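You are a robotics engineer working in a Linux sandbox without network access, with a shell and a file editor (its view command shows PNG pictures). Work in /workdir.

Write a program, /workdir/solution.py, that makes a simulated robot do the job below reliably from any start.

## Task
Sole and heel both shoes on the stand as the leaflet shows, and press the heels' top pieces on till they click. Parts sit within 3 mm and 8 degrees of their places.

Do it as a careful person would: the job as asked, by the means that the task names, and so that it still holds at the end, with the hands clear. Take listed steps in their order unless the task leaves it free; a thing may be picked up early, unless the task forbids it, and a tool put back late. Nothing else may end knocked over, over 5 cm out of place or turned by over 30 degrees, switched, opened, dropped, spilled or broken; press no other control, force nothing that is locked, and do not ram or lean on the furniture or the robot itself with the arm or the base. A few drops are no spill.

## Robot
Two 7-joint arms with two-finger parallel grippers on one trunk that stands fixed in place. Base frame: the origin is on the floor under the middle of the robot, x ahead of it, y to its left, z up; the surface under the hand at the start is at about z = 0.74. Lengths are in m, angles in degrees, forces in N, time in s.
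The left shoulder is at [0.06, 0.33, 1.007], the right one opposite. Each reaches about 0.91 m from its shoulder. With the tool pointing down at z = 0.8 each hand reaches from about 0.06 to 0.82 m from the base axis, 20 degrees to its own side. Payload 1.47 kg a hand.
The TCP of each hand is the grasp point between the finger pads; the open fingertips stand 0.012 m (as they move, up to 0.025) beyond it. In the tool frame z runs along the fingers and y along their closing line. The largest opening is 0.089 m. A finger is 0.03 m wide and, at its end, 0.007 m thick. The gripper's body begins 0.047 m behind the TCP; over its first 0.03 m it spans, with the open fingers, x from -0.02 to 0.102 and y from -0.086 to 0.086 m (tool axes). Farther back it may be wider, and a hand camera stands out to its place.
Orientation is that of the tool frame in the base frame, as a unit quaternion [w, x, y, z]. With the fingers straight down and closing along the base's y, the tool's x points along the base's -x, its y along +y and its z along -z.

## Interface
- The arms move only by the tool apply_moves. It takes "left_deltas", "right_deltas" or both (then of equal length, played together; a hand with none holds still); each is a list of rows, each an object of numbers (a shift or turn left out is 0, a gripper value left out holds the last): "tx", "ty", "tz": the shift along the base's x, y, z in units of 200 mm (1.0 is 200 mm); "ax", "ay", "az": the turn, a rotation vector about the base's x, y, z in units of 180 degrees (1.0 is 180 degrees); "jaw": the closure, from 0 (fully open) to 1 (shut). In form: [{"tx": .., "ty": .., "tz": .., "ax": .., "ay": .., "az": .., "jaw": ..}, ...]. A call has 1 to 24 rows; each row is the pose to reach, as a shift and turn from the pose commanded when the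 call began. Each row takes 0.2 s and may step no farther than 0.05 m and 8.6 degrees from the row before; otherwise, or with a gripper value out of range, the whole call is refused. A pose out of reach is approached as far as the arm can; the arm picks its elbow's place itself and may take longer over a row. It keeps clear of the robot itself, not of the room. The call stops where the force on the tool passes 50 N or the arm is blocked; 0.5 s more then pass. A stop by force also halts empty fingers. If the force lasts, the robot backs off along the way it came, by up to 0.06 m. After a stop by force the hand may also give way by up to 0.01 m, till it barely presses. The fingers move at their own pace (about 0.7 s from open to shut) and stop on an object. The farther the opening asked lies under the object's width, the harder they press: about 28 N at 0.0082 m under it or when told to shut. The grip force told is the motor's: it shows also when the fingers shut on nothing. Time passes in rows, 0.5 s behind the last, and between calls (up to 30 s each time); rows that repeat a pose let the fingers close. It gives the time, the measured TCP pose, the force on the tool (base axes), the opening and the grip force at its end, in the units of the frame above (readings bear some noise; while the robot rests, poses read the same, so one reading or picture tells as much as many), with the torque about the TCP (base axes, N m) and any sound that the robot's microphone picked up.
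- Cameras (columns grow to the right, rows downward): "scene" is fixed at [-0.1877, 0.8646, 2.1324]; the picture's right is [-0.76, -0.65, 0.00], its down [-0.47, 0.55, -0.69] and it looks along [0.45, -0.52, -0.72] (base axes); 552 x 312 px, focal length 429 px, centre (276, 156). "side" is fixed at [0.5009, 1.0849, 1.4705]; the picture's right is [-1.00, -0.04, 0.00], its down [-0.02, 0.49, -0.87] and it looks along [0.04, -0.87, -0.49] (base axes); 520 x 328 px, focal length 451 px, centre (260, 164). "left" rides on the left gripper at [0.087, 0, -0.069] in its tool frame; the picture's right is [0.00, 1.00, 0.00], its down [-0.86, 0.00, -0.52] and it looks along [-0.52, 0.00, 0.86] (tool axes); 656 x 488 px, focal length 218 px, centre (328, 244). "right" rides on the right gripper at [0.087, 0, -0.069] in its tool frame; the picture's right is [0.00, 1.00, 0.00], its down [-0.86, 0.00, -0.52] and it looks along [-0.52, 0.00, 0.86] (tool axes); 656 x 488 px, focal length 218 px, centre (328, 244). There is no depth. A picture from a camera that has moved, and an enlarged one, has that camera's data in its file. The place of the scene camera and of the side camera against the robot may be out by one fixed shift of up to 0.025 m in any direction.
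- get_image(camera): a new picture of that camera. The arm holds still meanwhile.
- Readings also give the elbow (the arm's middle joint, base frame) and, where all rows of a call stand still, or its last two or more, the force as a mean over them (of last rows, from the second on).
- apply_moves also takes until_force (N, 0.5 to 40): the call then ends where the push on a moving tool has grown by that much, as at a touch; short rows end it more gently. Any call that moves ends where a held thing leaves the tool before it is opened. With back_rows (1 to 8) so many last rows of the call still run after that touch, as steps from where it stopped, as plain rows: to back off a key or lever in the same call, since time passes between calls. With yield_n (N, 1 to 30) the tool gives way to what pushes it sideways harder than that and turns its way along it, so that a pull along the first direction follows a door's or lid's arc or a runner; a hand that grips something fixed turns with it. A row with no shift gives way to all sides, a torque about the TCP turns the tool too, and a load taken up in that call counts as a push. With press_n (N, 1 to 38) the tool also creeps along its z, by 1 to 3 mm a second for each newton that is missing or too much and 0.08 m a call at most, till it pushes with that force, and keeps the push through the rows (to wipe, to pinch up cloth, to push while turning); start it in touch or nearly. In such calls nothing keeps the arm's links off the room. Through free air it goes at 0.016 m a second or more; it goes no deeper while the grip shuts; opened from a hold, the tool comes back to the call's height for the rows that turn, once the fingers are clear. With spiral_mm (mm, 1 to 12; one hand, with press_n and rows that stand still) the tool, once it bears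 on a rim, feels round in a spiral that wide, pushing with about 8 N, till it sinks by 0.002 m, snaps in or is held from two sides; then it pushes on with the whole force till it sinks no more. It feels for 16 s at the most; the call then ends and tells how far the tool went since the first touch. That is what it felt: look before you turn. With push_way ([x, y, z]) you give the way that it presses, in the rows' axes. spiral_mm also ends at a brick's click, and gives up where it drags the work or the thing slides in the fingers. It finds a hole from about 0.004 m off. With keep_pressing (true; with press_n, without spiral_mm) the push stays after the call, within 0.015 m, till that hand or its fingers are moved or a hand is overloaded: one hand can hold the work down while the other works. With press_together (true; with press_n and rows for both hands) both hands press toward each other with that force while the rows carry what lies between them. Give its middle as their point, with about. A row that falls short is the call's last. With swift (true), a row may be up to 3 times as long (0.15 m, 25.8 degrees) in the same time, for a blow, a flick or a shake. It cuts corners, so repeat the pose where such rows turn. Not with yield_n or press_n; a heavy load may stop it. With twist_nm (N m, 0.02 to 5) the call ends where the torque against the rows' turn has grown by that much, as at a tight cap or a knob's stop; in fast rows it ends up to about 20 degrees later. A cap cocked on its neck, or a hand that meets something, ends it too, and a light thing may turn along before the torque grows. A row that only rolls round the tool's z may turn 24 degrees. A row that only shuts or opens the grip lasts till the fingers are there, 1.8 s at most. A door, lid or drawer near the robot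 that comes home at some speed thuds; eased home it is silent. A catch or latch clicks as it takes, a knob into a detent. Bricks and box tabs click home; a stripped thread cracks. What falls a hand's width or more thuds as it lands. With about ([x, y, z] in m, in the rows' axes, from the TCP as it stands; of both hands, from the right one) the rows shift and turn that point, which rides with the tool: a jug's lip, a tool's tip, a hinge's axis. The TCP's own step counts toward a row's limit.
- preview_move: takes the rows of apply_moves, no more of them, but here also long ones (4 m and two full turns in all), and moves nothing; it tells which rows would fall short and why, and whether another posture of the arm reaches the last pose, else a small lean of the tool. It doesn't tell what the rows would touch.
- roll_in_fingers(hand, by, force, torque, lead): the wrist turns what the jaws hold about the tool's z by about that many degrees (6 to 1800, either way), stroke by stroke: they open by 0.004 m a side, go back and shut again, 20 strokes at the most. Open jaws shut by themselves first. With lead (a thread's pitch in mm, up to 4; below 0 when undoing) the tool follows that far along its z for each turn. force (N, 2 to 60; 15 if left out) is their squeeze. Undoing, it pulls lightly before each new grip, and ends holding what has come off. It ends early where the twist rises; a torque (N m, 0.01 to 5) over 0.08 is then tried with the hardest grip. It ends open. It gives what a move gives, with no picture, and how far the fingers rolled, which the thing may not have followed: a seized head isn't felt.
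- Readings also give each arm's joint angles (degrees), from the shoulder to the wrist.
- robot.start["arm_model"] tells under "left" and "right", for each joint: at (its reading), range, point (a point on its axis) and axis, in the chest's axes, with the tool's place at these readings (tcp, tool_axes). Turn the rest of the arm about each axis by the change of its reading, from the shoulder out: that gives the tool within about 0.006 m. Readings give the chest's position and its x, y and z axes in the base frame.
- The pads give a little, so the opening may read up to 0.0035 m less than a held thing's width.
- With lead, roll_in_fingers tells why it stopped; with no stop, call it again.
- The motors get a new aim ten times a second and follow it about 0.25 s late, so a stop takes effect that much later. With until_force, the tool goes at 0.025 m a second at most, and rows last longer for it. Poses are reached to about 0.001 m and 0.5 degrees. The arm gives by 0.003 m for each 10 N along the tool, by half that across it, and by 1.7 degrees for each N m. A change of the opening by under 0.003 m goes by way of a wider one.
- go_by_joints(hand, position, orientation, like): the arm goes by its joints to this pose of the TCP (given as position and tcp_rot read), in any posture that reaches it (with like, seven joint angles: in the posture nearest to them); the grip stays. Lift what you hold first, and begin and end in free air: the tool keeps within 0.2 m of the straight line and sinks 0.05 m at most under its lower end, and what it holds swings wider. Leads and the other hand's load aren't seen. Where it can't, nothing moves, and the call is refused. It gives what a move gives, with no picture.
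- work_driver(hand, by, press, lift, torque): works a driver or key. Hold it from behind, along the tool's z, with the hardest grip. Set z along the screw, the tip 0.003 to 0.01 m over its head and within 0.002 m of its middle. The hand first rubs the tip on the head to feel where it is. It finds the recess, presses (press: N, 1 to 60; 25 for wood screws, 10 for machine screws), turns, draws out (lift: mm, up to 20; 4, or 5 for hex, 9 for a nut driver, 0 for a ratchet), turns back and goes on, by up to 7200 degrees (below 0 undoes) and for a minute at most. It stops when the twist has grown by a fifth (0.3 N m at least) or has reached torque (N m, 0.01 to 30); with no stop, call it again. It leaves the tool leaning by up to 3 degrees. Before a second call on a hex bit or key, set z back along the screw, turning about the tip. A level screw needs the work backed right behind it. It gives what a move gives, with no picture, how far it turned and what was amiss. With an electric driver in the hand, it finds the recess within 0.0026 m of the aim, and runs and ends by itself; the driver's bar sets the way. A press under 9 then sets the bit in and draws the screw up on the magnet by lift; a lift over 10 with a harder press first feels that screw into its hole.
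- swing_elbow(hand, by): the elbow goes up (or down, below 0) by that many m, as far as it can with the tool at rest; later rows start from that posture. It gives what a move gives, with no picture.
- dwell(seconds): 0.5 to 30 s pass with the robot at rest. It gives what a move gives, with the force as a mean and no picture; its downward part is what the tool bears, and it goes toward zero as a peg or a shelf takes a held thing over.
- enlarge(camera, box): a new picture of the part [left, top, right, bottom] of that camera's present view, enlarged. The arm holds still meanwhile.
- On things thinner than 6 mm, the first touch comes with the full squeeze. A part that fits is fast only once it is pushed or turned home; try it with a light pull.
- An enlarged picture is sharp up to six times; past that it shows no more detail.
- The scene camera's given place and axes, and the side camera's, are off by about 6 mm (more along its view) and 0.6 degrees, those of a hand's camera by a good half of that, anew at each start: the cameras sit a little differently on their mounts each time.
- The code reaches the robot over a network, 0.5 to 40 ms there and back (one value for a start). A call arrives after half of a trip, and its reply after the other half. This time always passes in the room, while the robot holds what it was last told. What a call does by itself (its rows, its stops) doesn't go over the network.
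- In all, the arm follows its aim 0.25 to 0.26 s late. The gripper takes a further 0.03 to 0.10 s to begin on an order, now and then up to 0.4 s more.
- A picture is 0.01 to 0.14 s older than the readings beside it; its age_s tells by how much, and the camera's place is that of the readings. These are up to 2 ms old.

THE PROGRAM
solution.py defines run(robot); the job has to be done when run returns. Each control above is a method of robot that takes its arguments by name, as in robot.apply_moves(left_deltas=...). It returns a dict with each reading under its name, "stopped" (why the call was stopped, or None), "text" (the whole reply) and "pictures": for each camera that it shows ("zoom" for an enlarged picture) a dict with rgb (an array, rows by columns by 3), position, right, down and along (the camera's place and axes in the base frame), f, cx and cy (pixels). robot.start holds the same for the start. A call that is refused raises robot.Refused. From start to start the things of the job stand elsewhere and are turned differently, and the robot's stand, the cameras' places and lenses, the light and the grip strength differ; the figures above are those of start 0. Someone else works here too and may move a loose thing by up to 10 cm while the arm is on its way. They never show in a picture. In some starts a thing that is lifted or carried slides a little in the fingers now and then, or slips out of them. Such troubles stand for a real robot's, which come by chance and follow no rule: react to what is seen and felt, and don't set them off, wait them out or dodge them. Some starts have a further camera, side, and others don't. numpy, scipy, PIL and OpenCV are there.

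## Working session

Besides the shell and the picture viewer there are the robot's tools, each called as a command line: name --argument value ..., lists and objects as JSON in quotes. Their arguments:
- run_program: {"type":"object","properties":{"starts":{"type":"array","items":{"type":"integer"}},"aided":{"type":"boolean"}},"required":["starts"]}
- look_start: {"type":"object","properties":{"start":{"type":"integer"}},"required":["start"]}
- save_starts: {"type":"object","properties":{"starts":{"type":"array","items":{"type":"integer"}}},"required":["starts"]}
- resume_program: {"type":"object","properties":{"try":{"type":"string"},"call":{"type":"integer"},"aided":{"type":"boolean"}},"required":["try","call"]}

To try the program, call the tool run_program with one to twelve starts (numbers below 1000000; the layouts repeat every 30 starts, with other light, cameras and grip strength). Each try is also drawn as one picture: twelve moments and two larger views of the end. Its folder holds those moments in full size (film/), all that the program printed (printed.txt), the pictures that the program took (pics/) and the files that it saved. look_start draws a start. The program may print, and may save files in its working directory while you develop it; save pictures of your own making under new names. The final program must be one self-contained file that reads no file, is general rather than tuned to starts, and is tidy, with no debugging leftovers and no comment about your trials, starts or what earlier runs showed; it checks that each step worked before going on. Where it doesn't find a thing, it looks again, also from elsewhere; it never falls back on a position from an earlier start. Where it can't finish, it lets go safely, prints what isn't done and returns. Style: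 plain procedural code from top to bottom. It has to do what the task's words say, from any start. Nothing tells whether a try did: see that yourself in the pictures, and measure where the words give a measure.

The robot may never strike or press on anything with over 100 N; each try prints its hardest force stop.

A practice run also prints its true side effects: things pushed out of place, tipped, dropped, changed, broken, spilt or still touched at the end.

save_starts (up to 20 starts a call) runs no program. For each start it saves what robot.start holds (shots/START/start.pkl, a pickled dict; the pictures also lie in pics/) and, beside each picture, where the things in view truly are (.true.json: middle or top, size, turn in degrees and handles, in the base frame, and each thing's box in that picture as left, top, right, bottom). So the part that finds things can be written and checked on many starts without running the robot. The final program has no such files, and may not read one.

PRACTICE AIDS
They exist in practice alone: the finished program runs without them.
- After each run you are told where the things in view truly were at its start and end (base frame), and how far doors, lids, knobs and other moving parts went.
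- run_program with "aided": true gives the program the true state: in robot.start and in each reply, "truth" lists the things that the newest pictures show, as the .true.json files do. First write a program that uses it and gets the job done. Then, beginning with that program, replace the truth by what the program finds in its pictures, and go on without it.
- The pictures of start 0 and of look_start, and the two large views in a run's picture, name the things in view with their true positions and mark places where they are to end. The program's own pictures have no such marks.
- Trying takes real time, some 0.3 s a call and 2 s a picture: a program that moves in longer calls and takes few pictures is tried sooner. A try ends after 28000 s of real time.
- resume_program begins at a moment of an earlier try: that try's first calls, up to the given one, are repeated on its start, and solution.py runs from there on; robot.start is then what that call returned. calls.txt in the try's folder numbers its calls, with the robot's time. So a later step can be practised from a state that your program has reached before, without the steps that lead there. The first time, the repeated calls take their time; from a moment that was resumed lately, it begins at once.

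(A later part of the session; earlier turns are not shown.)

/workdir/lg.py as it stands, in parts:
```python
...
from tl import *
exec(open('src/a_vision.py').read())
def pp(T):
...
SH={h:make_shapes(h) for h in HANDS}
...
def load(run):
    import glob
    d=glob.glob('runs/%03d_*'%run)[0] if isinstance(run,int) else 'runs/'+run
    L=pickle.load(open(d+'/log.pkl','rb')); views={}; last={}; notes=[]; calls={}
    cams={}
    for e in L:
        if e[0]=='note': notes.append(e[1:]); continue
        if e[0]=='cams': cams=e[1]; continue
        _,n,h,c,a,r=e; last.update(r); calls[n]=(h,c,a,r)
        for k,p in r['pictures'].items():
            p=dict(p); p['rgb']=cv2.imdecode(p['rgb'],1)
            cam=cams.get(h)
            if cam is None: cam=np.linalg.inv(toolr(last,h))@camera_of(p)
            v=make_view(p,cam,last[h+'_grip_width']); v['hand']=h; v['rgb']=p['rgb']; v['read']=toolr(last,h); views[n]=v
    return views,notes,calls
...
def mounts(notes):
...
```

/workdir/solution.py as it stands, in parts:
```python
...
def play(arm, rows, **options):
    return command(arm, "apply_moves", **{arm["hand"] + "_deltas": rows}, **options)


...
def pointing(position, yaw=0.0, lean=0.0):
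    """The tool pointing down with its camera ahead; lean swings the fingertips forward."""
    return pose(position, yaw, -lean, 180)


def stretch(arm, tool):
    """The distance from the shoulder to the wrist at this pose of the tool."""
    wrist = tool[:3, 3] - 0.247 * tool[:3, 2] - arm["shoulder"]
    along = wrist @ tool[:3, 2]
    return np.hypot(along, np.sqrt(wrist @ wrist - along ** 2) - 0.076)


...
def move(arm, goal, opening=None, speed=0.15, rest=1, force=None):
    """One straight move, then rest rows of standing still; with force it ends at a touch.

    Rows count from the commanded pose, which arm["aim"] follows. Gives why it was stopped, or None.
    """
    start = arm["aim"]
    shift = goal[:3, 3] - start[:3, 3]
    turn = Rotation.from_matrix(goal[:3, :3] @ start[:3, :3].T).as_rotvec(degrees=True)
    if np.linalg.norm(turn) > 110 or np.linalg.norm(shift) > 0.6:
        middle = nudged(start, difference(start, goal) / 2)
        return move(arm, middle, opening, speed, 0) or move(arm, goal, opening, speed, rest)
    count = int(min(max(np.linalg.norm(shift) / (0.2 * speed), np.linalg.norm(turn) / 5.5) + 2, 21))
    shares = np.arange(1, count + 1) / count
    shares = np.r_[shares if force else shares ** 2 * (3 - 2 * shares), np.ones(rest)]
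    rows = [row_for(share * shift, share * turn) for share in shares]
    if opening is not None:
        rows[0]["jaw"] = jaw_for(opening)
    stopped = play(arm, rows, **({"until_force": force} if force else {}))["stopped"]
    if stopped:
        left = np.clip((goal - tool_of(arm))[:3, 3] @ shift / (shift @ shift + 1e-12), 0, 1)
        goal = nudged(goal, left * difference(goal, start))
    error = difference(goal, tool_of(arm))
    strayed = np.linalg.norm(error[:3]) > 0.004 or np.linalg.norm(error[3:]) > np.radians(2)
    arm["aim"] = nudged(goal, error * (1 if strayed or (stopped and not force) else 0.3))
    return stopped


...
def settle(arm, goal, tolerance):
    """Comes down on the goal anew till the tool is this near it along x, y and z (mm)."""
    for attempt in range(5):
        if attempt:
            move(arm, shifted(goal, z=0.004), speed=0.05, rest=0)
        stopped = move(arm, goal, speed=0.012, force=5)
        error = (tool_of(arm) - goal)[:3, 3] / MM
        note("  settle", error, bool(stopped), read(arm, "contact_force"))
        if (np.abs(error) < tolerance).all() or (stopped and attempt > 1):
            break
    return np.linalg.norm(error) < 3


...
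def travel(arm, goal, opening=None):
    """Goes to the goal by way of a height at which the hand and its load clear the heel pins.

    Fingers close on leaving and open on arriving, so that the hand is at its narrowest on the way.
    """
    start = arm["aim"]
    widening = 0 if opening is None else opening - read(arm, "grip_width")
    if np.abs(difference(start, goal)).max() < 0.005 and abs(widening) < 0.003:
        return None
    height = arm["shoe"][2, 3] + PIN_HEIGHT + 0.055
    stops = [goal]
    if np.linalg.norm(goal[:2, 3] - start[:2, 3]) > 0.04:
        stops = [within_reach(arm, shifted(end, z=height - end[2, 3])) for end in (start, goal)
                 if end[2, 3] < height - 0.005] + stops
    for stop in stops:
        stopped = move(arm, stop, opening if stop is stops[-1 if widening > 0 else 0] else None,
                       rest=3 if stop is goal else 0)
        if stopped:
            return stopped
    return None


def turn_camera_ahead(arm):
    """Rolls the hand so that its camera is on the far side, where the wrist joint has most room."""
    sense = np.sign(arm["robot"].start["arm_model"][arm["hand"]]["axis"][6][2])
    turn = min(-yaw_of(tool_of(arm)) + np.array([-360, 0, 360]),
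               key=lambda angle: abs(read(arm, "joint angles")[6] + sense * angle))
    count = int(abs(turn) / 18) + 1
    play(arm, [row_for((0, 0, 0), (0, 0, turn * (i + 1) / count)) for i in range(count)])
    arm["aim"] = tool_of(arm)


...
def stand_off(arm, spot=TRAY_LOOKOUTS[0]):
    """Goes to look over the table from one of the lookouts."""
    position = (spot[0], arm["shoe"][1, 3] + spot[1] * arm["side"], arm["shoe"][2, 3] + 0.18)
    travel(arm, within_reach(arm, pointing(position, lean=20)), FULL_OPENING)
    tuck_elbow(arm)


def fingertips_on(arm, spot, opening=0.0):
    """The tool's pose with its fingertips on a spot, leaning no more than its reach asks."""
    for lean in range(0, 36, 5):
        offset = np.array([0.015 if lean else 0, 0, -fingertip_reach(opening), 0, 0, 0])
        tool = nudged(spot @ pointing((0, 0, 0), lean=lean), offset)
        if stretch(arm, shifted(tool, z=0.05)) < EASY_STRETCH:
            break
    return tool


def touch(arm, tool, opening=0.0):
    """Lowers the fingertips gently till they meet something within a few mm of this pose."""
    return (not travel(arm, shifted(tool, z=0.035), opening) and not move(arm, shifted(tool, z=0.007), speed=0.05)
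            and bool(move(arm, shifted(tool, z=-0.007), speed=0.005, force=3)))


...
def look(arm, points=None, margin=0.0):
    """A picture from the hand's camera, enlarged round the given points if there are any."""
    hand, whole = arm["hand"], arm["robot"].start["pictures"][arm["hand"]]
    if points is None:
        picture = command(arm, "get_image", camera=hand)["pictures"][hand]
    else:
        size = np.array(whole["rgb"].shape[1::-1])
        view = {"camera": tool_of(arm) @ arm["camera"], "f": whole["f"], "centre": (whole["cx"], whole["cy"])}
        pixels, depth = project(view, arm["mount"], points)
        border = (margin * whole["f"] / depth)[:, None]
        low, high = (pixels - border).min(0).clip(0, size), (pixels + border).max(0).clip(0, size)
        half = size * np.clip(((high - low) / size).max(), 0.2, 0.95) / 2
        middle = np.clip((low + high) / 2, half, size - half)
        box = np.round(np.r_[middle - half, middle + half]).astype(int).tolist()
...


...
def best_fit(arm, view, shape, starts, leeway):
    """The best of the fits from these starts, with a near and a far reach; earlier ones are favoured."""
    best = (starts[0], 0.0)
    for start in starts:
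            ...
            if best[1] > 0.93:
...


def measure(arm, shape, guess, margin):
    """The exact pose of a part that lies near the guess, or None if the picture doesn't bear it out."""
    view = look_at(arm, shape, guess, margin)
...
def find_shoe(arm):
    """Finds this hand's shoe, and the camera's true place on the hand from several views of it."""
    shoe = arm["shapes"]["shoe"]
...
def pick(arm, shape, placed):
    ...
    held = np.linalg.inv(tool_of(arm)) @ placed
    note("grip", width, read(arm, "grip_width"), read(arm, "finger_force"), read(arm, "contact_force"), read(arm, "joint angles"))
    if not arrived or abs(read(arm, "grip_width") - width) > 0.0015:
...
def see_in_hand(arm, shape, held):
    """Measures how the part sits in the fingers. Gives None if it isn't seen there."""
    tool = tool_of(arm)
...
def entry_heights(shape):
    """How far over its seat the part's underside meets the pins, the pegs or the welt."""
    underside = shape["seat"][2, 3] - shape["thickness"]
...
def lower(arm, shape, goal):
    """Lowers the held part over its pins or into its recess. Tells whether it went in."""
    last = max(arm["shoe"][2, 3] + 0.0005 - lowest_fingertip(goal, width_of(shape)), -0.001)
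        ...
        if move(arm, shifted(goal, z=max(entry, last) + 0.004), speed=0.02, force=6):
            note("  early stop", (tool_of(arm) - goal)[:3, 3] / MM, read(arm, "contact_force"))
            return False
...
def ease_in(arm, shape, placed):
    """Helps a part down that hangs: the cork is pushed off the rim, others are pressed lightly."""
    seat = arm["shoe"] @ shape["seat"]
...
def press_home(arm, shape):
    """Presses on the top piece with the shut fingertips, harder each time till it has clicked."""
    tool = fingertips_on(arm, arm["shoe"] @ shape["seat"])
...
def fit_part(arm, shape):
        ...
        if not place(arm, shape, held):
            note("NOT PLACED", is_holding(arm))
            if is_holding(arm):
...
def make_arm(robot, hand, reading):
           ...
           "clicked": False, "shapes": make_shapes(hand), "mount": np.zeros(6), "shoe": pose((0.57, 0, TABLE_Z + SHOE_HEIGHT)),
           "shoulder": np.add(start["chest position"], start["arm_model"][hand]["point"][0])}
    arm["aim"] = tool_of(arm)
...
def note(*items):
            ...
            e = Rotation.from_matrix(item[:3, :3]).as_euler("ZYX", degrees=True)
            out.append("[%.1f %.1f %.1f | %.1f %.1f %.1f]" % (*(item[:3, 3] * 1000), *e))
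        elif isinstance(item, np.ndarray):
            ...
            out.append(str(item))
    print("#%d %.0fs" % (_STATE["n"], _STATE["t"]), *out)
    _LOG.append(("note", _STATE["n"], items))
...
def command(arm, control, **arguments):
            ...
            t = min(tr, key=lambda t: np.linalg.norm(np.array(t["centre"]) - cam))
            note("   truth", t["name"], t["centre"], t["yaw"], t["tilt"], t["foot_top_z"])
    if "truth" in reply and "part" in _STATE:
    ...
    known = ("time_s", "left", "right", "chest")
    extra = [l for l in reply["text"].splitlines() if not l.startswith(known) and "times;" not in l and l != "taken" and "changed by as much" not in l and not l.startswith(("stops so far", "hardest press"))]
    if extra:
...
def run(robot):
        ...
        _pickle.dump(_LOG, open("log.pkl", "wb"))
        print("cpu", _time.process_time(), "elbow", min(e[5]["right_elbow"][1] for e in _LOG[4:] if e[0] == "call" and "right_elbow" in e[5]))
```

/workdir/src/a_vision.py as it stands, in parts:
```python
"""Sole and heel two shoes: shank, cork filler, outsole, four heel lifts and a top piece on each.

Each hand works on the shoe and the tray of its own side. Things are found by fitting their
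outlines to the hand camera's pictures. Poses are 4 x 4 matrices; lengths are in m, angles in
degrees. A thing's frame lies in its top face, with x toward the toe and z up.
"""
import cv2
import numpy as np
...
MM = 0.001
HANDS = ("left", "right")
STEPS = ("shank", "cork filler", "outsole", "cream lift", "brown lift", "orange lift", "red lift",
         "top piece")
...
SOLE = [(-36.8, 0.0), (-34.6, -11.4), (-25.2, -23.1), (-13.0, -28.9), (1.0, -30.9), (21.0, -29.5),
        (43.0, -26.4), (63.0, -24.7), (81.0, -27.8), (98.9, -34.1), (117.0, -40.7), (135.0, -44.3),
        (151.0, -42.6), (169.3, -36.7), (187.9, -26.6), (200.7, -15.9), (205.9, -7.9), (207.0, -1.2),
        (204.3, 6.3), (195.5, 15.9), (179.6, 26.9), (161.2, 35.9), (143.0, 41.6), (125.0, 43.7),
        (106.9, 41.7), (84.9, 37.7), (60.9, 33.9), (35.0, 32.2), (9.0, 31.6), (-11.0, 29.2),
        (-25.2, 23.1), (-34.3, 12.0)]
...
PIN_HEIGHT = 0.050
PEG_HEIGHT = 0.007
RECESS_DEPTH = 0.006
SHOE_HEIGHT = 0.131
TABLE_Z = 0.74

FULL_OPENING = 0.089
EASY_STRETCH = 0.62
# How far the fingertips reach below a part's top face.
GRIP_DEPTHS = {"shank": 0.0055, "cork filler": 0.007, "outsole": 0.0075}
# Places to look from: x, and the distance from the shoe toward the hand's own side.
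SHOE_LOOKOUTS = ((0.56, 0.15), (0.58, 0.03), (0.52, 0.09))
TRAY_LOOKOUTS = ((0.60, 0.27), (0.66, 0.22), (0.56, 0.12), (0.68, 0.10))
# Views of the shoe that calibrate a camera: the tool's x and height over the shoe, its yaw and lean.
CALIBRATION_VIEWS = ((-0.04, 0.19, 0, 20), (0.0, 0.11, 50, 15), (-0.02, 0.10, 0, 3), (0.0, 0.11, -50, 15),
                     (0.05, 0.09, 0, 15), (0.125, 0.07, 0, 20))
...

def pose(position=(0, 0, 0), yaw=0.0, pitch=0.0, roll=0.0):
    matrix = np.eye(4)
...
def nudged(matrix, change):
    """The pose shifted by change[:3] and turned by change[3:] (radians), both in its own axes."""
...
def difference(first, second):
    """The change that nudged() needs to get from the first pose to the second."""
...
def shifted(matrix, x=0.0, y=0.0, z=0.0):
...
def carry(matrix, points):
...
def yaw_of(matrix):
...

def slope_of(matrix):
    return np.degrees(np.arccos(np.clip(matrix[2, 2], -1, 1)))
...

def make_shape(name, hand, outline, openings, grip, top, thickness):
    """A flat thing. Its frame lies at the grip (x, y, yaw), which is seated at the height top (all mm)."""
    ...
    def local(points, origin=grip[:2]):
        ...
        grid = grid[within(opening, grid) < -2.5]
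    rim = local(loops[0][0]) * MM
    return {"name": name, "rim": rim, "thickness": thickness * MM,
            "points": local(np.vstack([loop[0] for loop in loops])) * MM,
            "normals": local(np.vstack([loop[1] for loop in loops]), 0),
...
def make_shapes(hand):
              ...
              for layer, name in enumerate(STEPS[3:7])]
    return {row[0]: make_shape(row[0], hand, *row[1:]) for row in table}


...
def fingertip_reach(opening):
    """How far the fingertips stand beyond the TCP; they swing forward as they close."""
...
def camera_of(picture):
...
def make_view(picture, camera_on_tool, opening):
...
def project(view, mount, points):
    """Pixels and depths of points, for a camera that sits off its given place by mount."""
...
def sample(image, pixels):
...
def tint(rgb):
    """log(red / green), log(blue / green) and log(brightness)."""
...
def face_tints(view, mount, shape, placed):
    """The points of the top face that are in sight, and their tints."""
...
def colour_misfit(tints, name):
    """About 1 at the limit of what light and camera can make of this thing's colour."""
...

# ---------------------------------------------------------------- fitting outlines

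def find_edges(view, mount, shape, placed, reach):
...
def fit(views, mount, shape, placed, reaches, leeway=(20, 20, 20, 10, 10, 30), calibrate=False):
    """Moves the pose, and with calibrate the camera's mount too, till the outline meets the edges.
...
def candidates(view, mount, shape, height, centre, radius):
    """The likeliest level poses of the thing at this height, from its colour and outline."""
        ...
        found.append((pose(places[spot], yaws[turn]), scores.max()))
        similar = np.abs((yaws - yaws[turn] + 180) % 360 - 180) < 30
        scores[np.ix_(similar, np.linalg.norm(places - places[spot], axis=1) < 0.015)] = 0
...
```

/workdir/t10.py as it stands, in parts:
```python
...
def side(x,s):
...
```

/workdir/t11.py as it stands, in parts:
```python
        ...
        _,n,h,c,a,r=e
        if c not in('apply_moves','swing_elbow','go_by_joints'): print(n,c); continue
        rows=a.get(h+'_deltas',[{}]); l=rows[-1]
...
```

```bash
cd /workdir; python3 - <<'E'
s=open('src/a_vision.py').read()
def rep(a,b):
    global s
    assert s.count(a)==1,(s.count(a),a)
    s=s.replace(a,b)
rep('''SHOE_HEIGHT = 0.131
TABLE_Z = 0.74

FULL_OPENING = 0.089
EASY_STRETCH = 0.62
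# How far the fingertips reach below a part's top face.
GRIP_DEPTHS = {"shank": 0.0055, "cork filler": 0.007, "outsole": 0.0075}
# Places to look from: x, and the distance from the shoe toward the hand's own side.
SHOE_LOOKOUTS = ((0.56, 0.15), (0.58, 0.03), (0.52, 0.09))
TRAY_LOOKOUTS = ((0.60, 0.27), (0.66, 0.22), (0.56, 0.12), (0.68, 0.10))
''','''TREAD_PITCH = 0.008
SHOE_HEIGHT = 0.131
SHOE_SPACING = 0.12
TABLE_Z = 0.74
# From the middle between the heels: the side wall, the leaflet's foot and its left end, and the
# bare patch of table on which a part can be laid down.
WALL_Y = -0.508
LEAFLET_X, LEAFLET_END = 0.24, 0.07
FREE_X = -0.24

FULL_OPENING = 0.089
EASY_STRETCH, FULL_STRETCH = 0.62, 0.645
# How far the fingertips reach below a part's top face.
GRIP_DEPTHS = {"shank": 0.0055, "cork filler": 0.007, "outsole": 0.0075}
# Other grips than the one a part is fitted with, as x (mm) and yaw in its frame.
SPARE_GRIPS = {"shank": [(22, 0), (-22, 0)], "cork filler": [(-10, 0), (12, 0), (20, -65)],
               "outsole": [(-45, 0), (20, 0)]}
HEEL_GRIPS = [(-5, 90), (-6, 49), (-6, -49)]
# Places to look from: x, and the distance from the shoe toward the hand's own side.
SHOE_LOOKOUTS = ((0.56, 0.15), (0.58, 0.03), (0.52, 0.09))
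PART_LOOKOUTS = ((0.60, 0.27), (0.66, 0.22), (0.56, 0.12), (0.68, 0.10), (0.40, 0.02))
''')
rep('''    rim = local(loops[0][0]) * MM
    return {"name": name, "rim": rim, "thickness": thickness * MM,
''','''    rim, grips = local(loops[0][0]) * MM, []
    for x, yaw in [(0, 0)] + SPARE_GRIPS.get(name, HEEL_GRIPS):
        frame = pose((x * MM, 0, 0), mirror * yaw)
        points = carry(np.linalg.inv(frame), rim)
        across = points[np.abs(points[:, 0]) < 0.015, 1]
        grips.append((frame @ pose((0, (across.max() + across.min()) / 2, 0)), np.ptp(across)))
    return {"name": name, "rim": rim, "thickness": thickness * MM, "grips": grips, "upside_down": False,
''')
rep('''    return {row[0]: make_shape(row[0], hand, *row[1:]) for row in table}
''','''    shapes = {row[0]: make_shape(row[0], hand, *row[1:]) for row in table}
    for row in table[2:5]:
        mirrored = make_shape(row[0], HANDS[hand == "left"], *row[1:])
        shapes[row[0]]["underside"] = dict(mirrored, upside_down=True)
    return shapes
''')
rep('''# ---------------------------------------------------------------- fitting outlines
''','''def shows_tread(view, mount, placed):
    """Whether the top piece shows the stripes of its tread rather than its plain underside."""
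    points = np.mgrid[-20:20:0.5, -10:11:20, 0:1].reshape(3, -1).T * MM
    brightness = tint(sample(view["image"], project(view, mount, carry(placed, points))[0]))[..., 2].ravel()
    return abs(np.mean((brightness - brightness.mean()) * np.exp(2j * np.pi * points[:, 0] / TREAD_PITCH))) > 0.025


# ---------------------------------------------------------------- fitting outlines
''')
rep('''def slope_of(matrix):''','''def wrapped(angle):
    return (angle + 180) % 360 - 180


def slope_of(matrix):''')
rep('np.abs((yaws - yaws[turn] + 180) % 360 - 180) < 30','np.abs(wrapped(yaws - yaws[turn])) < 30')
open('src/a_vision.py','w').write(s)
E
cat > src/b_robot.py <<'E'


# ---------------------------------------------------------------- moving

def command(arm, control, **arguments):
    try:
        reply = getattr(arm["robot"], control)(**arguments)
    except arm["robot"].Refused:
        return {"stopped": "refused"}
    arm["reading"].update(reply)
    arm["clicked"] |= "snap" in str(reply.get("heard")) or "click" in str(reply.get("heard"))
    return reply


def play(arm, rows, **options):
    return command(arm, "apply_moves", **{arm["hand"] + "_deltas": rows}, **options)


def read(arm, name):
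    return arm["reading"][arm["hand"] + "_" + name]


def tool_of(arm):
    w, x, y, z = read(arm, "tcp_rot")
    tool = pose(read(arm, "position"))
    tool[:3, :3] = Rotation.from_quat([x, y, z, w]).as_matrix()
    return tool


def stand_of(arm):
    """The pose of the middle between the two heels, at the height of the table."""
    return arm["shoe"] @ pose((0, -arm["side"] * SHOE_SPACING / 2, -SHOE_HEIGHT))


def pointing(position, yaw=0.0, lean=0.0):
    """The tool pointing down with its camera ahead; lean swings the fingertips forward."""
    return pose(position, yaw, -lean, 180)


def backed(tool, distance):
    """The tool's pose just clear of a grip, and drawn back along its fingers by this distance."""
    return shifted(tool, z=0.012) @ pose((0, 0, -distance))


def stretch(arm, tool):
    """The distance from the shoulder to the wrist at this pose of the tool."""
    wrist = tool[:3, 3] - 0.247 * tool[:3, 2] - arm["shoulder"]
    along = wrist @ tool[:3, 2]
    return np.hypot(along, np.sqrt(wrist @ wrist - along ** 2) - 0.076)


def within_reach(arm, tool):
    while stretch(arm, tool) > EASY_STRETCH:
        way = arm["shoulder"][:2] - tool[:2, 3]
        tool = shifted(tool, *(0.004 * way / np.linalg.norm(way)))
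    return tool


def clearance(arm, tool, opening):
    """How far the hand keeps from the wall, the leaflet and the shoes, and its body from the trays."""
    half = opening / 2
    corners = np.array([(x, half + 0.008, z) for z in (fingertip_reach(opening), -0.015) for x in (-0.015, 0.015)]
                       + [(x, half + 0.0415, z) for x in (-0.02, 0.02) for z in (-0.045, -0.08)]
                       + [(x, 0.055, z) for x in (-0.04, 0.04) for z in (-0.09, -0.15)]
                       + [(0.10, 0.018, -0.058), (0.12, 0.018, -0.09), (-0.06, 0.025, -0.085)]
                       + [(x, 0.085, -0.25) for x in (-0.06, 0.06)])
    x, y, z = carry(np.linalg.inv(stand_of(arm)) @ tool, np.stack([corners, corners * (1, -1, 1)])).T
    slant = np.radians(30)
    leaflet = np.maximum((LEAFLET_X - x) * np.cos(slant) + z * np.sin(slant), y - LEAFLET_END)
    length, flank = np.array(SOLE[:18]).T * MM
    beside = np.abs(y) - SHOE_SPACING / 2 - np.maximum(-np.interp(x, length, flank), 0.034)
    shoes = np.max([beside, length[0] - 0.005 - x, x - length[-1], z - SHOE_HEIGHT - PIN_HEIGHT, 0.035 - z], axis=0)
    return min(leaflet.min(), y.min() - WALL_Y, z[4:].min() - 0.023), shoes.min()


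def jaw_for(opening):
    return float(np.clip(1 - opening / FULL_OPENING, 0, 1))


def row_for(shift, turn=(0, 0, 0)):
    return dict(zip(("tx", "ty", "tz", "ax", "ay", "az"), np.r_[np.divide(shift, 0.2), np.divide(turn, 180)].tolist()))


def move(arm, goal, opening=None, speed=0.15, rest=1, force=None):
    """One straight move, then rest rows of standing still; with force it ends at a touch.

    Rows count from the commanded pose, which arm["aim"] follows. Gives why it was stopped, or None.
    """
    start = arm["aim"]
    shift = goal[:3, 3] - start[:3, 3]
    turn = Rotation.from_matrix(goal[:3, :3] @ start[:3, :3].T).as_rotvec(degrees=True)
    if np.linalg.norm(turn) > 110 or np.linalg.norm(shift) > 0.6:
        middle = pointing(start[:3, 3] + shift / 2, (yaw_of(start) + yaw_of(goal)) / 2, 15)
        return move(arm, middle, opening, speed, 0) or move(arm, goal, opening, speed, rest)
    count = int(min(max(np.linalg.norm(shift) / (0.2 * speed), np.linalg.norm(turn) / 5.5) + 2, 21))
    shares = np.arange(1, count + 1) / count
    shares = np.r_[shares if force else shares ** 2 * (3 - 2 * shares), np.ones(rest)]
    rows = [row_for(share * shift, share * turn) for share in shares]
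    if opening is not None:
        rows[0]["jaw"] = jaw_for(opening)
    stopped = play(arm, rows, **({"until_force": force} if force else {}))["stopped"]
    if stopped:
        left = np.clip((goal - tool_of(arm))[:3, 3] @ shift / (shift @ shift + 1e-12), 0, 1)
        goal = nudged(goal, left * difference(goal, start))
    error = difference(goal, tool_of(arm))
    strayed = np.linalg.norm(error[:3]) > 0.004 or np.linalg.norm(error[3:]) > np.radians(2)
    arm["aim"] = nudged(goal, error * (1 if strayed or (stopped and not force) else 0.3))
    return stopped


def rise(arm, height, opening=None):
    return move(arm, shifted(arm["aim"], z=height), opening, speed=0.05)


def settle(arm, goal, tolerance):
    """Comes down on the goal anew till the tool is this near it along x, y and z (mm), or touches."""
    for attempt in range(5):
        if attempt:
            move(arm, shifted(goal, z=0.004), speed=0.05, rest=0)
        stopped = move(arm, goal, speed=0.012, force=4)
        error = (tool_of(arm) - goal)[:3, 3] / MM
        note("  settle", error, bool(stopped), read(arm, "contact_force"))
        if stopped or (np.abs(error) < tolerance).all():
            break
    return np.linalg.norm(error) < 3


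def set_fingers(arm, opening):
    play(arm, [{"jaw": jaw_for(opening)}] * 2)


def travel(arm, goal, opening=None):
    """Goes to the goal by way of a height at which the hand and its load clear the heel pins.

    Fingers close on leaving and open on arriving, so that the hand is at its narrowest on the way.
    """
    start = arm["aim"]
    widening = 0 if opening is None else opening - read(arm, "grip_width")
    if np.abs(difference(start, goal)).max() < 0.005 and abs(widening) < 0.003:
        return None
    height = arm["shoe"][2, 3] + PIN_HEIGHT + 0.055
    stops = [goal]
    if np.linalg.norm(goal[:2, 3] - start[:2, 3]) > 0.04:
        stops = [within_reach(arm, shifted(end, z=height - end[2, 3])) for end in (start, goal)
                 if end[2, 3] < height - 0.005] + stops
    for stop in stops:
        stopped = move(arm, stop, opening if stop is stops[-1 if widening > 0 else 0] else None,
                       rest=3 if stop is goal else 0)
        if stopped:
            return stopped
    return None


def turn_camera_ahead(arm):
    """Rolls the hand so that its camera is on the far side, where the wrist joint has most room."""
    sense = np.sign(arm["robot"].start["arm_model"][arm["hand"]]["axis"][6][2])
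    turn = min(-yaw_of(tool_of(arm)) + np.array([-360, 0, 360]),
               key=lambda angle: abs(read(arm, "joint angles")[6] + sense * angle))
    count = int(abs(turn) / 18) + 1
    play(arm, [row_for((0, 0, 0), (0, 0, turn * (i + 1) / count)) for i in range(count)])
    arm["aim"] = tool_of(arm)


def tuck_elbow(arm):
    """Turns the right arm's elbow inward, so that the forearm stays off the wall."""
    joints = np.array(read(arm, "joint angles"))
    if arm["hand"] == "right" and joints[2] > -15 and abs(joints[1]) < 10:
        like = joints + (joints[2] + 25) * np.array([1, 0, -1, 0, 0, 0, 0])
        reply = command(arm, "go_by_joints", hand="right", position=read(arm, "position"),
                        orientation=read(arm, "tcp_rot"), like=like.tolist())
        note("tuck", joints, read(arm, "joint angles"), reply["stopped"], difference(arm["aim"], tool_of(arm)) / MM)
        arm["aim"] = tool_of(arm)


def stand_off(arm, spot=PART_LOOKOUTS[0]):
    """Goes to look over the table from one of the lookouts."""
    position = (spot[0], arm["shoe"][1, 3] + spot[1] * arm["side"], arm["shoe"][2, 3] + 0.18)
    travel(arm, within_reach(arm, pointing(position, lean=20)), FULL_OPENING)
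    tuck_elbow(arm)


def fingertips_on(arm, spot, opening=0.0):
    """The tool's pose with its fingertips on a spot, leaning no more than its reach asks."""
    for lean in range(0, 36, 5):
        tool = spot @ pointing((0, 0, 0), lean=lean) @ pose((0.015 if lean else 0, 0, -fingertip_reach(opening)))
        if stretch(arm, shifted(tool, z=0.05)) < EASY_STRETCH:
            break
    return tool


def touch(arm, tool, opening=0.0):
    """Lowers the fingertips gently till they meet something within a few mm of this pose."""
    return (not travel(arm, shifted(tool, z=0.035), opening) and not move(arm, shifted(tool, z=0.007), speed=0.05)
            and bool(move(arm, shifted(tool, z=-0.007), speed=0.005, force=3)))


# ---------------------------------------------------------------- looking

def look(arm, points=None, margin=0.0):
    """A picture from the hand's camera, enlarged round the given points if there are any."""
    hand, whole = arm["hand"], arm["robot"].start["pictures"][arm["hand"]]
    if points is None:
        picture = command(arm, "get_image", camera=hand)["pictures"][hand]
    else:
        size = np.array(whole["rgb"].shape[1::-1])
        view = {"camera": tool_of(arm) @ arm["camera"], "f": whole["f"], "centre": (whole["cx"], whole["cy"])}
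        pixels, depth = project(view, arm["mount"], points)
        border = (margin * whole["f"] / depth)[:, None]
        low, high = (pixels - border).min(0).clip(0, size), (pixels + border).max(0).clip(0, size)
        half = size * np.clip(((high - low) / size).max(), 0.2, 0.95) / 2
        middle = np.clip((low + high) / 2, half, size - half)
        box = np.round(np.r_[middle - half, middle + half]).astype(int).tolist()
        picture = command(arm, "enlarge", camera=hand, box=box)["pictures"]["zoom"]
    return make_view(picture, arm["camera"], read(arm, "grip_width"))


def look_at(arm, shape, placed, margin):
    return look(arm, carry(placed, shape["rim"]), margin)


def best_fit(arm, view, shape, starts, leeway):
    """The best of the fits from these starts, with a near and a far reach; earlier ones are favoured."""
    best = (starts[0], 0.0)
    for start in starts:
        for reaches in ((2, 2, 1.5, 1, 1, 0.7), (5, 4, 3, 2, 1.5, 1, 0.7)):
            placed, _, (share,) = fit([view], arm["mount"], shape, start, reaches, leeway)
            if share > best[1] + 0.02:
                best = (placed, share)
            if best[1] > 0.93:
                return best
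    return best


def refine(arm, view, shape, guess):
    """The pose near the guess that fits best, level or tilted, and the share of the outline it explains."""
    level = pose(guess[:3, 3], yaw_of(guess))
    placed, share = best_fit(arm, view, shape, [level], (20, 20, 20, 0.05, 0.05, 30))
    if share < 0.9:
        starts = [guess] + [level @ pose(pitch=a, roll=b) for a, b in ((15, 0), (-15, 0), (0, 15), (0, -15))]
        tilted, tilted_share = best_fit(arm, view, shape, starts, (20, 20, 20, 15, 15, 30))
        if tilted_share > share + 0.1:
            placed, share = tilted, tilted_share
    _, tints = face_tints(view, arm["mount"], shape, placed)
    coloured = tints is not None and colour_misfit(np.median(tints, axis=0), shape["name"]) < 1.1
    return placed, share if coloured else 0.0


def measure(arm, shape, guess, margin):
    """The exact pose of a part that lies near the guess, or None if the picture doesn't bear it out."""
    placed, share = refine(arm, look_at(arm, shape, guess, margin), shape, guess)
    note("measure", placed, share)
    return placed if share > 0.6 else None


def identify(arm, shape, guess):
    """A closer look at a likely place. Gives the best fit's share, the face that is up and its pose."""
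    view, best = look_at(arm, shape, guess, 0.025), (0.0, shape, guess)
    for face in [shape] + [shape[key] for key in shape if key == "underside"]:
        for start, _ in candidates(view, arm["mount"], face, guess[2, 3], guess[:2, 3], 0.02)[:2]:
            if best[0] < 0.9:
                placed, share = refine(arm, view, face, start)
                best = max(best, (share, face, placed), key=lambda item: item[0])
    if shape["name"] == "top piece":
        best = (best[0], shape if shows_tread(view, arm["mount"], best[2]) else shape["underside"], best[2])
    note("identify", guess, best[0], best[1]["upside_down"], best[2])
    return best


def search(arm, shape, regions):
    """Looks for the thing in regions (height, centre, radius). Gives the face that is up and its pose."""
    view, tried, best = look(arm), [], (0.6, None, None)
    for region in regions:
        for guess, _ in candidates(view, arm["mount"], shape, *region)[:2]:
            spot = carry(guess, shape["rim"]).mean(0)
            if best[0] < 0.7 and all(np.linalg.norm(spot - other) > 0.02 for other in tried):
                tried.append(spot)
                best = max(best, identify(arm, shape, guess), key=lambda item: item[0])
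        if best[1] is not None:
            break
    return best[1:]


def find_shoe(arm):
    """Finds this hand's shoe, and the camera's true place on the hand from several views of it."""
    shoe = arm["shapes"]["shoe"]
    for spot in SHOE_LOOKOUTS:
        stand_off(arm, spot)
        _, placed = search(arm, shoe, [(arm["shoe"][2, 3] + z, arm["shoe"][:2, 3], 0.25) for z in (0, 0.02, -0.02)])
        if placed is None:
            continue
        placed, views = pose(placed[:3, 3], yaw_of(placed)), []
        for x, height, yaw, lean in CALIBRATION_VIEWS:
            move(arm, within_reach(arm, placed @ pointing((x, 0, height), yaw, lean)), rest=3)
            views.append(look_at(arm, shoe, placed, 0.015))
        placed, mount, shares = fit(views, arm["mount"], shoe, placed, (8, 8, 5, 3, 2, 1),
                                    (20, 20, 20, 0.03, 0.03, 30), calibrate=True)
        note("first", placed, np.round(mount[:3] / MM, 2), np.round(np.degrees(mount[3:]), 2), np.round(shares, 2))
        # Pictures leave the height least sure, so it is felt on the floor of the recess.
        tool = fingertips_on(arm, placed @ pose((0.13, 0, -RECESS_DEPTH)))
        if sorted(shares)[1] > 0.55 and touch(arm, tool):
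            placed = shifted(placed, z=(tool_of(arm) - tool)[2, 3])
            arm["shoe"], arm["mount"], shares = fit(views, mount, shoe, placed, (2, 1, 1, 0.7),
                                                    (20, 20, 0.01, 0.03, 0.03, 30), calibrate=True)
            note("shoe", arm["shoe"], np.round(arm["mount"][:3] / MM, 2), np.round(np.degrees(arm["mount"][3:]), 2), np.round(shares, 2))
            return True
    return False


def find_part(arm, shape, lookouts):
    """Looks for a part on this hand's side of the table and on its shoe."""
    x, y, z = arm["shoe"][:3, 3] + (0, 0, shape["thickness"])
    regions = [(z - SHOE_HEIGHT + rest, (x + 0.03, y + 0.25 * arm["side"]), 0.35) for rest in (0.012, 0.0, 0.024)]
    regions += [(z + rest, (x + 0.085, y + 0.07 * arm["side"]), 0.13) for rest in (0.005, 0.025, 0.045)]
    for spot in lookouts:
        stand_off(arm, spot)
        face, placed = search(arm, shape, regions)
        if placed is not None:
            # The shank is the same from both ends.
            return face, placed @ pose(yaw=180 * (shape["name"] == "shank" and abs(yaw_of(placed)) > 90))
    return None, None


# ---------------------------------------------------------------- picking

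def tool_on(shape, placed, grip):
    """The tool's pose for a grip (its number, a half turn or none, the lean) on a part at this pose."""
    number, turn, lean = grip
    frame, width = shape["grips"][number]
    frame = placed @ frame
    slant = np.sin(np.radians(lean))
    depth = GRIP_DEPTHS.get(shape["name"], 0.009) + abs(frame[2, 1]) * width / 2
    tips = pointing((0.025 * slant, 0, 0.015 * abs(slant) - depth), lean=lean)
    return pose(frame[:3, 3], yaw_of(frame) + turn) @ tips @ pose((0, 0, -fingertip_reach(width)))


def opening_for(shape, grip):
    return min(shape["grips"][grip[0]][1] + 0.012, FULL_OPENING)


def stretch_at_seat(arm, shape, grip):
    return stretch(arm, shifted(tool_on(shape, arm["shoe"] @ shape["seat"], grip), z=0.04))


def can_fit(arm, shape, placed, grip):
    """Whether a part that is taken so can go straight to the shoe."""
    return (grip[:2] == (0, 0) and grip[2] >= (20 if shape["name"] == "cork filler" else -10) and grip[2] < 40
            and not shape["upside_down"] and slope_of(placed) < 6 and stretch_at_seat(arm, shape, grip) < FULL_STRETCH)


def choose_grip(arm, shape, placed, failed):
    """The best grip that is within reach and keeps the hand clear of the room, or None."""
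    costs = {}
    for grip in itertools.product(range(len(shape["grips"])), (0, 180), range(-30, 52, 2)):
        tool, direct = tool_on(shape, placed, grip), can_fit(arm, shape, placed, grip)
        need = max(stretch(arm, backed(tool, 0.02)), stretch_at_seat(arm, shape, grip) if direct else 0)
        if abs(yaw_of(tool)) > 110 or need > FULL_STRETCH:
            continue
        way = [tool] + [shifted(backed(tool, back), z=z) for back, z in ((0.03, 0), (0.07, 0), (0.07, 0.06))]
        room, shoes = np.min([clearance(arm, stop, opening_for(shape, grip)) for stop in way], axis=0)
        gap = room if placed[2, 3] > arm["shoe"][2, 3] - 0.01 else min(room, shoes)
        if gap > -0.002:
            costs[grip] = (10 * (not direct) + 12 * failed.count(grip[0]) + 300 * max(need - EASY_STRETCH, 0)
                           + 200 * max(0.015 - gap, 0) + abs(grip[2]) / 20 + abs(yaw_of(tool)) / 90, gap, need)
    if costs:
        note("plan", min(costs, key=costs.get), np.round(min(costs.values()), 3).tolist(), len(costs))
    return min(costs, key=costs.get, default=None)


def is_holding(arm):
    return read(arm, "grip_width") > 0.004 and read(arm, "finger_force") > 5


def pick(arm, shape, placed, grip):
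    """Takes up the part that was seen at this pose. Gives where it lay and the tool's pose there."""
    width, opening = shape["grips"][grip[0]][1], opening_for(shape, grip)
    stopped = travel(arm, within_reach(arm, backed(tool_on(shape, placed, grip), 0.068)), opening)
    seen = None if stopped else measure(arm, shape, placed, 0.015)
    if seen is None or np.linalg.norm((seen - placed)[:2, 3]) > 0.02:
        return None, None
    stopped = move(arm, backed(tool_on(shape, seen, grip), 0.02), rest=3)
    placed = None if stopped else measure(arm, shape, seen, 0.008)
    placed = seen if placed is None else placed
    goal = tool_on(shape, placed, grip)
    if not stopped and not move(arm, backed(goal, 0), speed=0.025, force=4):
        settle(arm, goal, (2, 2, 0.8 if shape["name"] in STEPS[:2] else 1.2))
    # The fingertips may have landed on the table, a rail or a neighbour; it does if they overlap the part.
    if (tool_of(arm) - goal)[2, 3] < GRIP_DEPTHS.get(shape["name"], 0.009) - 0.002:
        play(arm, [{"jaw": jaw_for(gap)} for gap in (width - 0.002, 0, 0)])
    tool = tool_of(arm)
    note("grip", width, read(arm, "grip_width"), read(arm, "finger_force"), read(arm, "contact_force"), (tool - goal)[:3, 3] / MM, read(arm, "joint angles"))
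    gripped = abs(read(arm, "grip_width") - width) < (0.0015 if can_fit(arm, shape, placed, grip) else 0.005)
    if not gripped:
        set_fingers(arm, opening)
    rise(arm, 0.012)
    move(arm, within_reach(arm, backed(tool, 0.068)), rest=0)
    return (placed, tool) if gripped else (None, None)


def free_spot(arm):
    return carry(stand_of(arm), np.array([FREE_X, 0.04 * arm["side"], 0]))


def lay_aside(arm, shape, placed, tool):
    """Lays the held part on the bare table: pointing ahead, or crosswise if it is to be turned over."""
    ends = (90, -90) if shape["upside_down"] else (0,)
    yaw = min((wrapped(yaw_of(tool) - yaw_of(placed) + end) for end in ends), key=abs)
    turn = pose(free_spot(arm), np.clip(yaw, -95, 95) - yaw_of(tool))
    goal = turn @ shifted(tool, *-placed[:3, 3])
    goal = shifted(goal, z=free_spot(arm)[2] - lowest_fingertip(goal, read(arm, "grip_width")))
    travel(arm, shifted(goal, z=0.04))
    if is_holding(arm):
        stopped = move(arm, goal, speed=0.02, force=4)
        note("laid", stopped, (tool_of(arm) - goal)[:3, 3] / MM, goal, read(arm, "joint angles"))
        set_fingers(arm, read(arm, "grip_width") + 0.02)
        rise(arm, 0.03)


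def turning_grip(arm, shape, placed):
    """The grip to turn a part over with, if it lies upside down and crosswise on the bare table."""
    if shape["upside_down"] and np.linalg.norm((placed[:3, 3] - free_spot(arm))[:2]) < 0.03:
        for turn in (0, 180):
            if abs(wrapped(yaw_of(placed) + turn + 90 * arm["side"])) < 25:
                return 0, turn, -36
    return None


def turn_over(arm):
    """Swings the held part past upright, low over the table, and lets it topple onto its other face."""
    goal = pointing(free_spot(arm) + (0, 0, 0.048), -90 * arm["side"], 76)
    if not move(arm, shifted(goal, z=0.06)):
        stopped = move(arm, goal, speed=0.025, force=4)
        note("over", stopped, tool_of(arm), read(arm, "joint angles"), read(arm, "elbow"), read(arm, "contact_force"))
        set_fingers(arm, FULL_OPENING)
        move(arm, backed(arm["aim"], 0.05), speed=0.05)
    move(arm, pointing(arm["aim"][:3, 3] + (0, 0, 0.12), yaw_of(goal), 20))


# ---------------------------------------------------------------- placing

def lowest_fingertip(tool, opening):
    reach = fingertip_reach(opening)
    return carry(tool, np.array([(x, y * opening, reach) for x in (-0.015, 0.015) for y in (-0.5, 0.5)]))[:, 2].min()


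def see_in_hand(arm, shape, held):
    """Measures how the part sits in the fingers. Gives None if it isn't seen there."""
    tool = tool_of(arm)
    view = look_at(arm, shape, tool @ held, 0.015)
    starts = [tool @ pose((x, 0, z), pitch=pitch) @ held
              for x, z in ((0, 0), (-0.008, 0), (0.008, 0), (0, 0.006)) for pitch in (0, -12, 12)]
    placed, share = best_fit(arm, view, shape, starts[:1], (8, 5, 4, 3, 3, 8))
    if share < 0.8:
        placed, share = best_fit(arm, view, shape, [placed] + starts, (10, 5, 8, 5, 10, 8))
    change = difference(tool @ held, placed)
    note("in hand", np.round(change[:3] / MM, 2), np.round(np.degrees(change[3:]), 2), share, read(arm, "grip_width"), placed)
    return np.linalg.inv(tool) @ placed if share > 0.6 else None


def entry_heights(shape):
    """How far over its seat the part's underside meets the pins, the pegs or the welt."""
    underside = shape["seat"][2, 3] - shape["thickness"]
    tips = {"shank": [PEG_HEIGHT], "cork filler": [0.0], "outsole": [PIN_HEIGHT, PEG_HEIGHT]}
    return [tip - underside for tip in tips.get(shape["name"], [PIN_HEIGHT])]


def lower(arm, shape, goal):
    """Lowers the held part over its pins or into its recess. Tells whether it went in."""
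    last = max(arm["shoe"][2, 3] + 0.0005 - lowest_fingertip(goal, read(arm, "grip_width")), -0.001)
    for entry in entry_heights(shape):
        if move(arm, shifted(goal, z=max(entry, last) + 0.004), speed=0.02, force=6):
            note("  early stop", (tool_of(arm) - goal)[:3, 3] / MM, read(arm, "contact_force"))
            return False
        if shape["name"] == "cork filler":
            return settle(arm, shifted(goal, z=last), (0.9, 0.45, 0.8)) and is_holding(arm)
        stopped = move(arm, shifted(goal, z=max(entry - 0.007, last)), speed=0.006, force=6)
        note("  enter", bool(stopped), (tool_of(arm) - goal)[:3, 3] / MM, read(arm, "contact_force"), read(arm, "moment"))
        if not is_holding(arm) or (stopped and (tool_of(arm) - goal)[2, 3] > max(entry - 0.0035, last + 0.0025)):
            return False
    if (arm["aim"] - goal)[2, 3] > last + 0.0015:
        stopped = move(arm, shifted(goal, z=last), speed=0.015, force=10)
        note("  set", bool(stopped), (tool_of(arm) - goal)[:3, 3] / MM, read(arm, "contact_force"))
    return True


def place(arm, shape, held):
    """Carries the held part to the shoe and lets it go once it has gone in."""
    seat = arm["shoe"] @ shape["seat"]
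    for _ in range(5):
        stopped = travel(arm, shifted(seat @ np.linalg.inv(held), z=entry_heights(shape)[0] + 0.015))
        note("travel", stopped, read(arm, "joint angles"))
        seen = see_in_hand(arm, shape, held) if is_holding(arm) else None
        if seen is None or slope_of(seat @ np.linalg.inv(seen)) < 135:
            return
        moved, held = np.abs(difference(held, seen) / np.repeat([0.004, 0.07], 3)).max() > 1, seen
        if not moved and not stopped and lower(arm, shape, seat @ np.linalg.inv(held)):
            set_fingers(arm, read(arm, "grip_width") + 0.012)
            rise(arm, 0.02)
            return


def inspect(arm, shape):
    """The pose of the part on the shoe, or None if it isn't seen there from two heights."""
    seat = arm["shoe"] @ shape["seat"]
    for more in (0, 0.04):
        height = max(0.04, PIN_HEIGHT + 0.015 - shape["seat"][2, 3]) + more
        travel(arm, within_reach(arm, shifted(fingertips_on(arm, seat), z=height)))
        set_fingers(arm, FULL_OPENING)
        placed = measure(arm, shape, seat, 0.012)
        if placed is not None:
            change = difference(seat, placed)
            note("check", np.round(change[:3] / MM, 2), np.round(np.degrees(change[3:]), 2))
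            return placed
    return None


def is_seated(arm, shape, placed):
    seat = arm["shoe"] @ shape["seat"]
    errors = carry(placed, shape["rim"]) - carry(seat, shape["rim"])
    return np.linalg.norm((placed - seat)[:2, 3]) < 0.0025 and np.abs(errors[:, 2]).max() < 0.002


def ease_in(arm, shape, placed):
    """Helps a part down that hangs: the cork is pushed off the rim, others are pressed lightly."""
    seat = arm["shoe"] @ shape["seat"]
    if shape["name"] == "cork filler":
        downhill = np.r_[placed[:2, 2], 0] / (np.linalg.norm(placed[:2, 2]) + 1e-9)
        rim = carry(placed, shape["rim"])
        edge = np.r_[rim[np.argmin(rim @ downhill), :2], seat[2, 3] + 0.0015]
        start = fingertips_on(arm, pose(edge - 0.014 * downhill, yaw_of(arm["shoe"])))
        travel(arm, shifted(start, z=0.02), 0)
        if settle(arm, start, (2, 2, 0.6)):
            stopped = move(arm, shifted(start, *(0.017 * downhill)), speed=0.008, force=4)
            note("swept", downhill, bool(stopped), (tool_of(arm) - start)[:3, 3] / MM, read(arm, "contact_force"))
    else:
        opening = 0.022
        spot = pose(placed[:3, 3], yaw_of(arm["shoe"]))
        if shape["name"] == "outsole":
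            spot = pose(carry(placed @ np.linalg.inv(shape["seat"]), np.array([0.0, 0, shape["seat"][2, 3]])))
        if touch(arm, fingertips_on(arm, spot, opening), opening):
            move(arm, shifted(arm["aim"], z=-0.04), speed=0.01, force=8)
    rise(arm, 0.02)


def press_home(arm, shape, placed):
    """Presses on the top piece with the shut fingertips, harder each time till it has clicked."""
    tool = fingertips_on(arm, pose(placed[:3, 3], yaw_of(arm["shoe"])))
    if touch(arm, tool):
        for force in (12, 24, 36):
            play(arm, [{}] * 6, press_n=force, push_way=[0, 0, -1])
            note("press", force, (tool_of(arm) - tool)[:3, 3] / MM, read(arm, "contact_force"), arm["clicked"])
            if arm["clicked"]:
                break
        arm["aim"] = tool_of(arm)
    rise(arm, 0.03)


def finish(arm, shape):
    """Checks the part on the shoe and helps it home if need be. Tells whether it is seated."""
    pressed = False
    for helps_left in (3, 2, 1, 0):
        placed = inspect(arm, shape)
        if placed is None or np.linalg.norm((placed - arm["shoe"] @ shape["seat"])[:2, 3]) > 0.01:
            return False
        if is_seated(arm, shape, placed) and (shape["name"] != "top piece" or (pressed and arm["clicked"])):
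            return True
        if helps_left:
            (press_home if shape["name"] == "top piece" else ease_in)(arm, shape, placed)
            pressed = True
    return False


def fit_part(arm, shape):
    """Brings one part to its seat on the shoe. Tells whether it is there.

    A part that lies awkwardly, as after a slip, is first laid on the bare table and taken anew.
    """
    lookouts, failed, arm["clicked"] = PART_LOOKOUTS, [], False
    for _ in range(14):
        face, placed = find_part(arm, shape, lookouts)
        if placed is None:
            return False
        turning = turning_grip(arm, face, placed)
        grip = turning or choose_grip(arm, face, placed, failed)
        if grip is None:
            note("NO GRIP")
            return False
        placed, tool = pick(arm, face, placed, grip)
        if placed is None:
            note("NOT PICKED")
            failed.append(grip[0])
            continue
        lookouts, failed = PART_LOOKOUTS[::-1], []
        if turning:
            turn_over(arm)
        elif can_fit(arm, face, placed, grip):
            place(arm, shape, np.linalg.inv(tool) @ placed)
            if not is_holding(arm):
                if finish(arm, shape):
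                    return True
                lookouts = PART_LOOKOUTS
            note("NOT PLACED", is_holding(arm))
        if is_holding(arm):
            lay_aside(arm, face, placed, tool)
    return False


def make_arm(robot, hand, reading):
    start = robot.start
    arm = {"robot": robot, "reading": reading, "hand": hand, "side": 1 if hand == "left" else -1,
           "clicked": False, "shapes": make_shapes(hand), "mount": np.zeros(6),
           "shoe": pose((0.57, 0, TABLE_Z + SHOE_HEIGHT)),
           "shoulder": np.add(start["chest position"], start["arm_model"][hand]["point"][0])}
    arm["aim"] = tool_of(arm)
    arm["camera"] = np.linalg.inv(arm["aim"]) @ camera_of(start["pictures"][hand])
    return arm


def run(robot):
    reading = dict(robot.start)
    arms = [make_arm(robot, hand, reading) for hand in HANDS]
    for arm in arms:
        turn_camera_ahead(arm)
    stand_off(arms[1])
    to_do = [(arm, name) for name in ("shoe",) + STEPS for arm in arms]
    while to_do:
        arm, name = to_do[0]
        note("=====", arm["hand"], name)
        done = find_shoe(arm) if name == "shoe" else fit_part(arm, arm["shapes"][name])
        stand_off(arm)
        if not done:
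            note("FAILED", arm["hand"], name)
            if name == "shoe":
                return
        to_do.pop(0)
E
sed -i 's/^import cv2$/import itertools\n\nimport cv2/' src/a_vision.py
cat > src/z_dev.py <<'E'


import pickle as _pickle, time as _time
_LOG = []
_STATE = {"n": 0, "t": 0, "lines": [], "drops": 0}
_DROP = __DROP__
_PARTS = __PARTS__


def note(*items):
    out = []
    if isinstance(items[0], str) and items[0] == "=====":
        _STATE["part"] = items[2]
        _STATE["drops"] = 0
    for item in items:
        if isinstance(item, np.ndarray) and item.shape == (4, 4):
            e = Rotation.from_matrix(item[:3, :3]).as_euler("ZYX", degrees=True)
            out.append("[%.1f %.1f %.1f | %.1f %.1f %.1f]" % (*(item[:3, 3] * 1000), *e))
        elif isinstance(item, np.ndarray):
            out.append(str(np.round(item, 2).tolist()))
        elif isinstance(item, float):
            out.append("%.4g" % item)
        else:
            out.append(str(item))
    line = " ".join(["#%d %.0fs" % (_STATE["n"], _STATE["t"])] + out)
    _STATE["lines"].append(line)
    if "FAILED" in line or "leant" in line:
        print(line[:150])
    _LOG.append(("note", _STATE["n"], items))


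_command, _run, _place, _fit_part = command, run, place, fit_part


def command(arm, control, **arguments):
    reply = _command(arm, control, **arguments)
    if "text" not in reply:
        note("REFUSED", control, str(arguments)[:300])
        return reply
    _STATE["n"] += 1
    _STATE["t"] = reply.get("time_s", _STATE["t"])
    slim = {k: v for k, v in reply.items() if k != "pictures"}
    slim["pictures"] = {c: {k: (cv2.imencode(".png", v)[1] if k == "rgb" else v) for k, v in p.items()}
                        for c, p in reply.get("pictures", {}).items()}
    _LOG.append(("call", _STATE["n"], arm["hand"], control, arguments, slim))
    if "truth" in reply and control in ("enlarge", "get_image"):
        cam = np.array(list(reply["pictures"].values())[0]["position"])
        tr = reply["truth"]
        tr = tr["things"] if isinstance(tr, dict) else tr
        key = _STATE.get("part", "xx").split()[0].replace("top", "top piece")
        tr = [t for t in tr if key in t["name"] and ("foot" not in t["name"] or arm["hand"] in t["name"])
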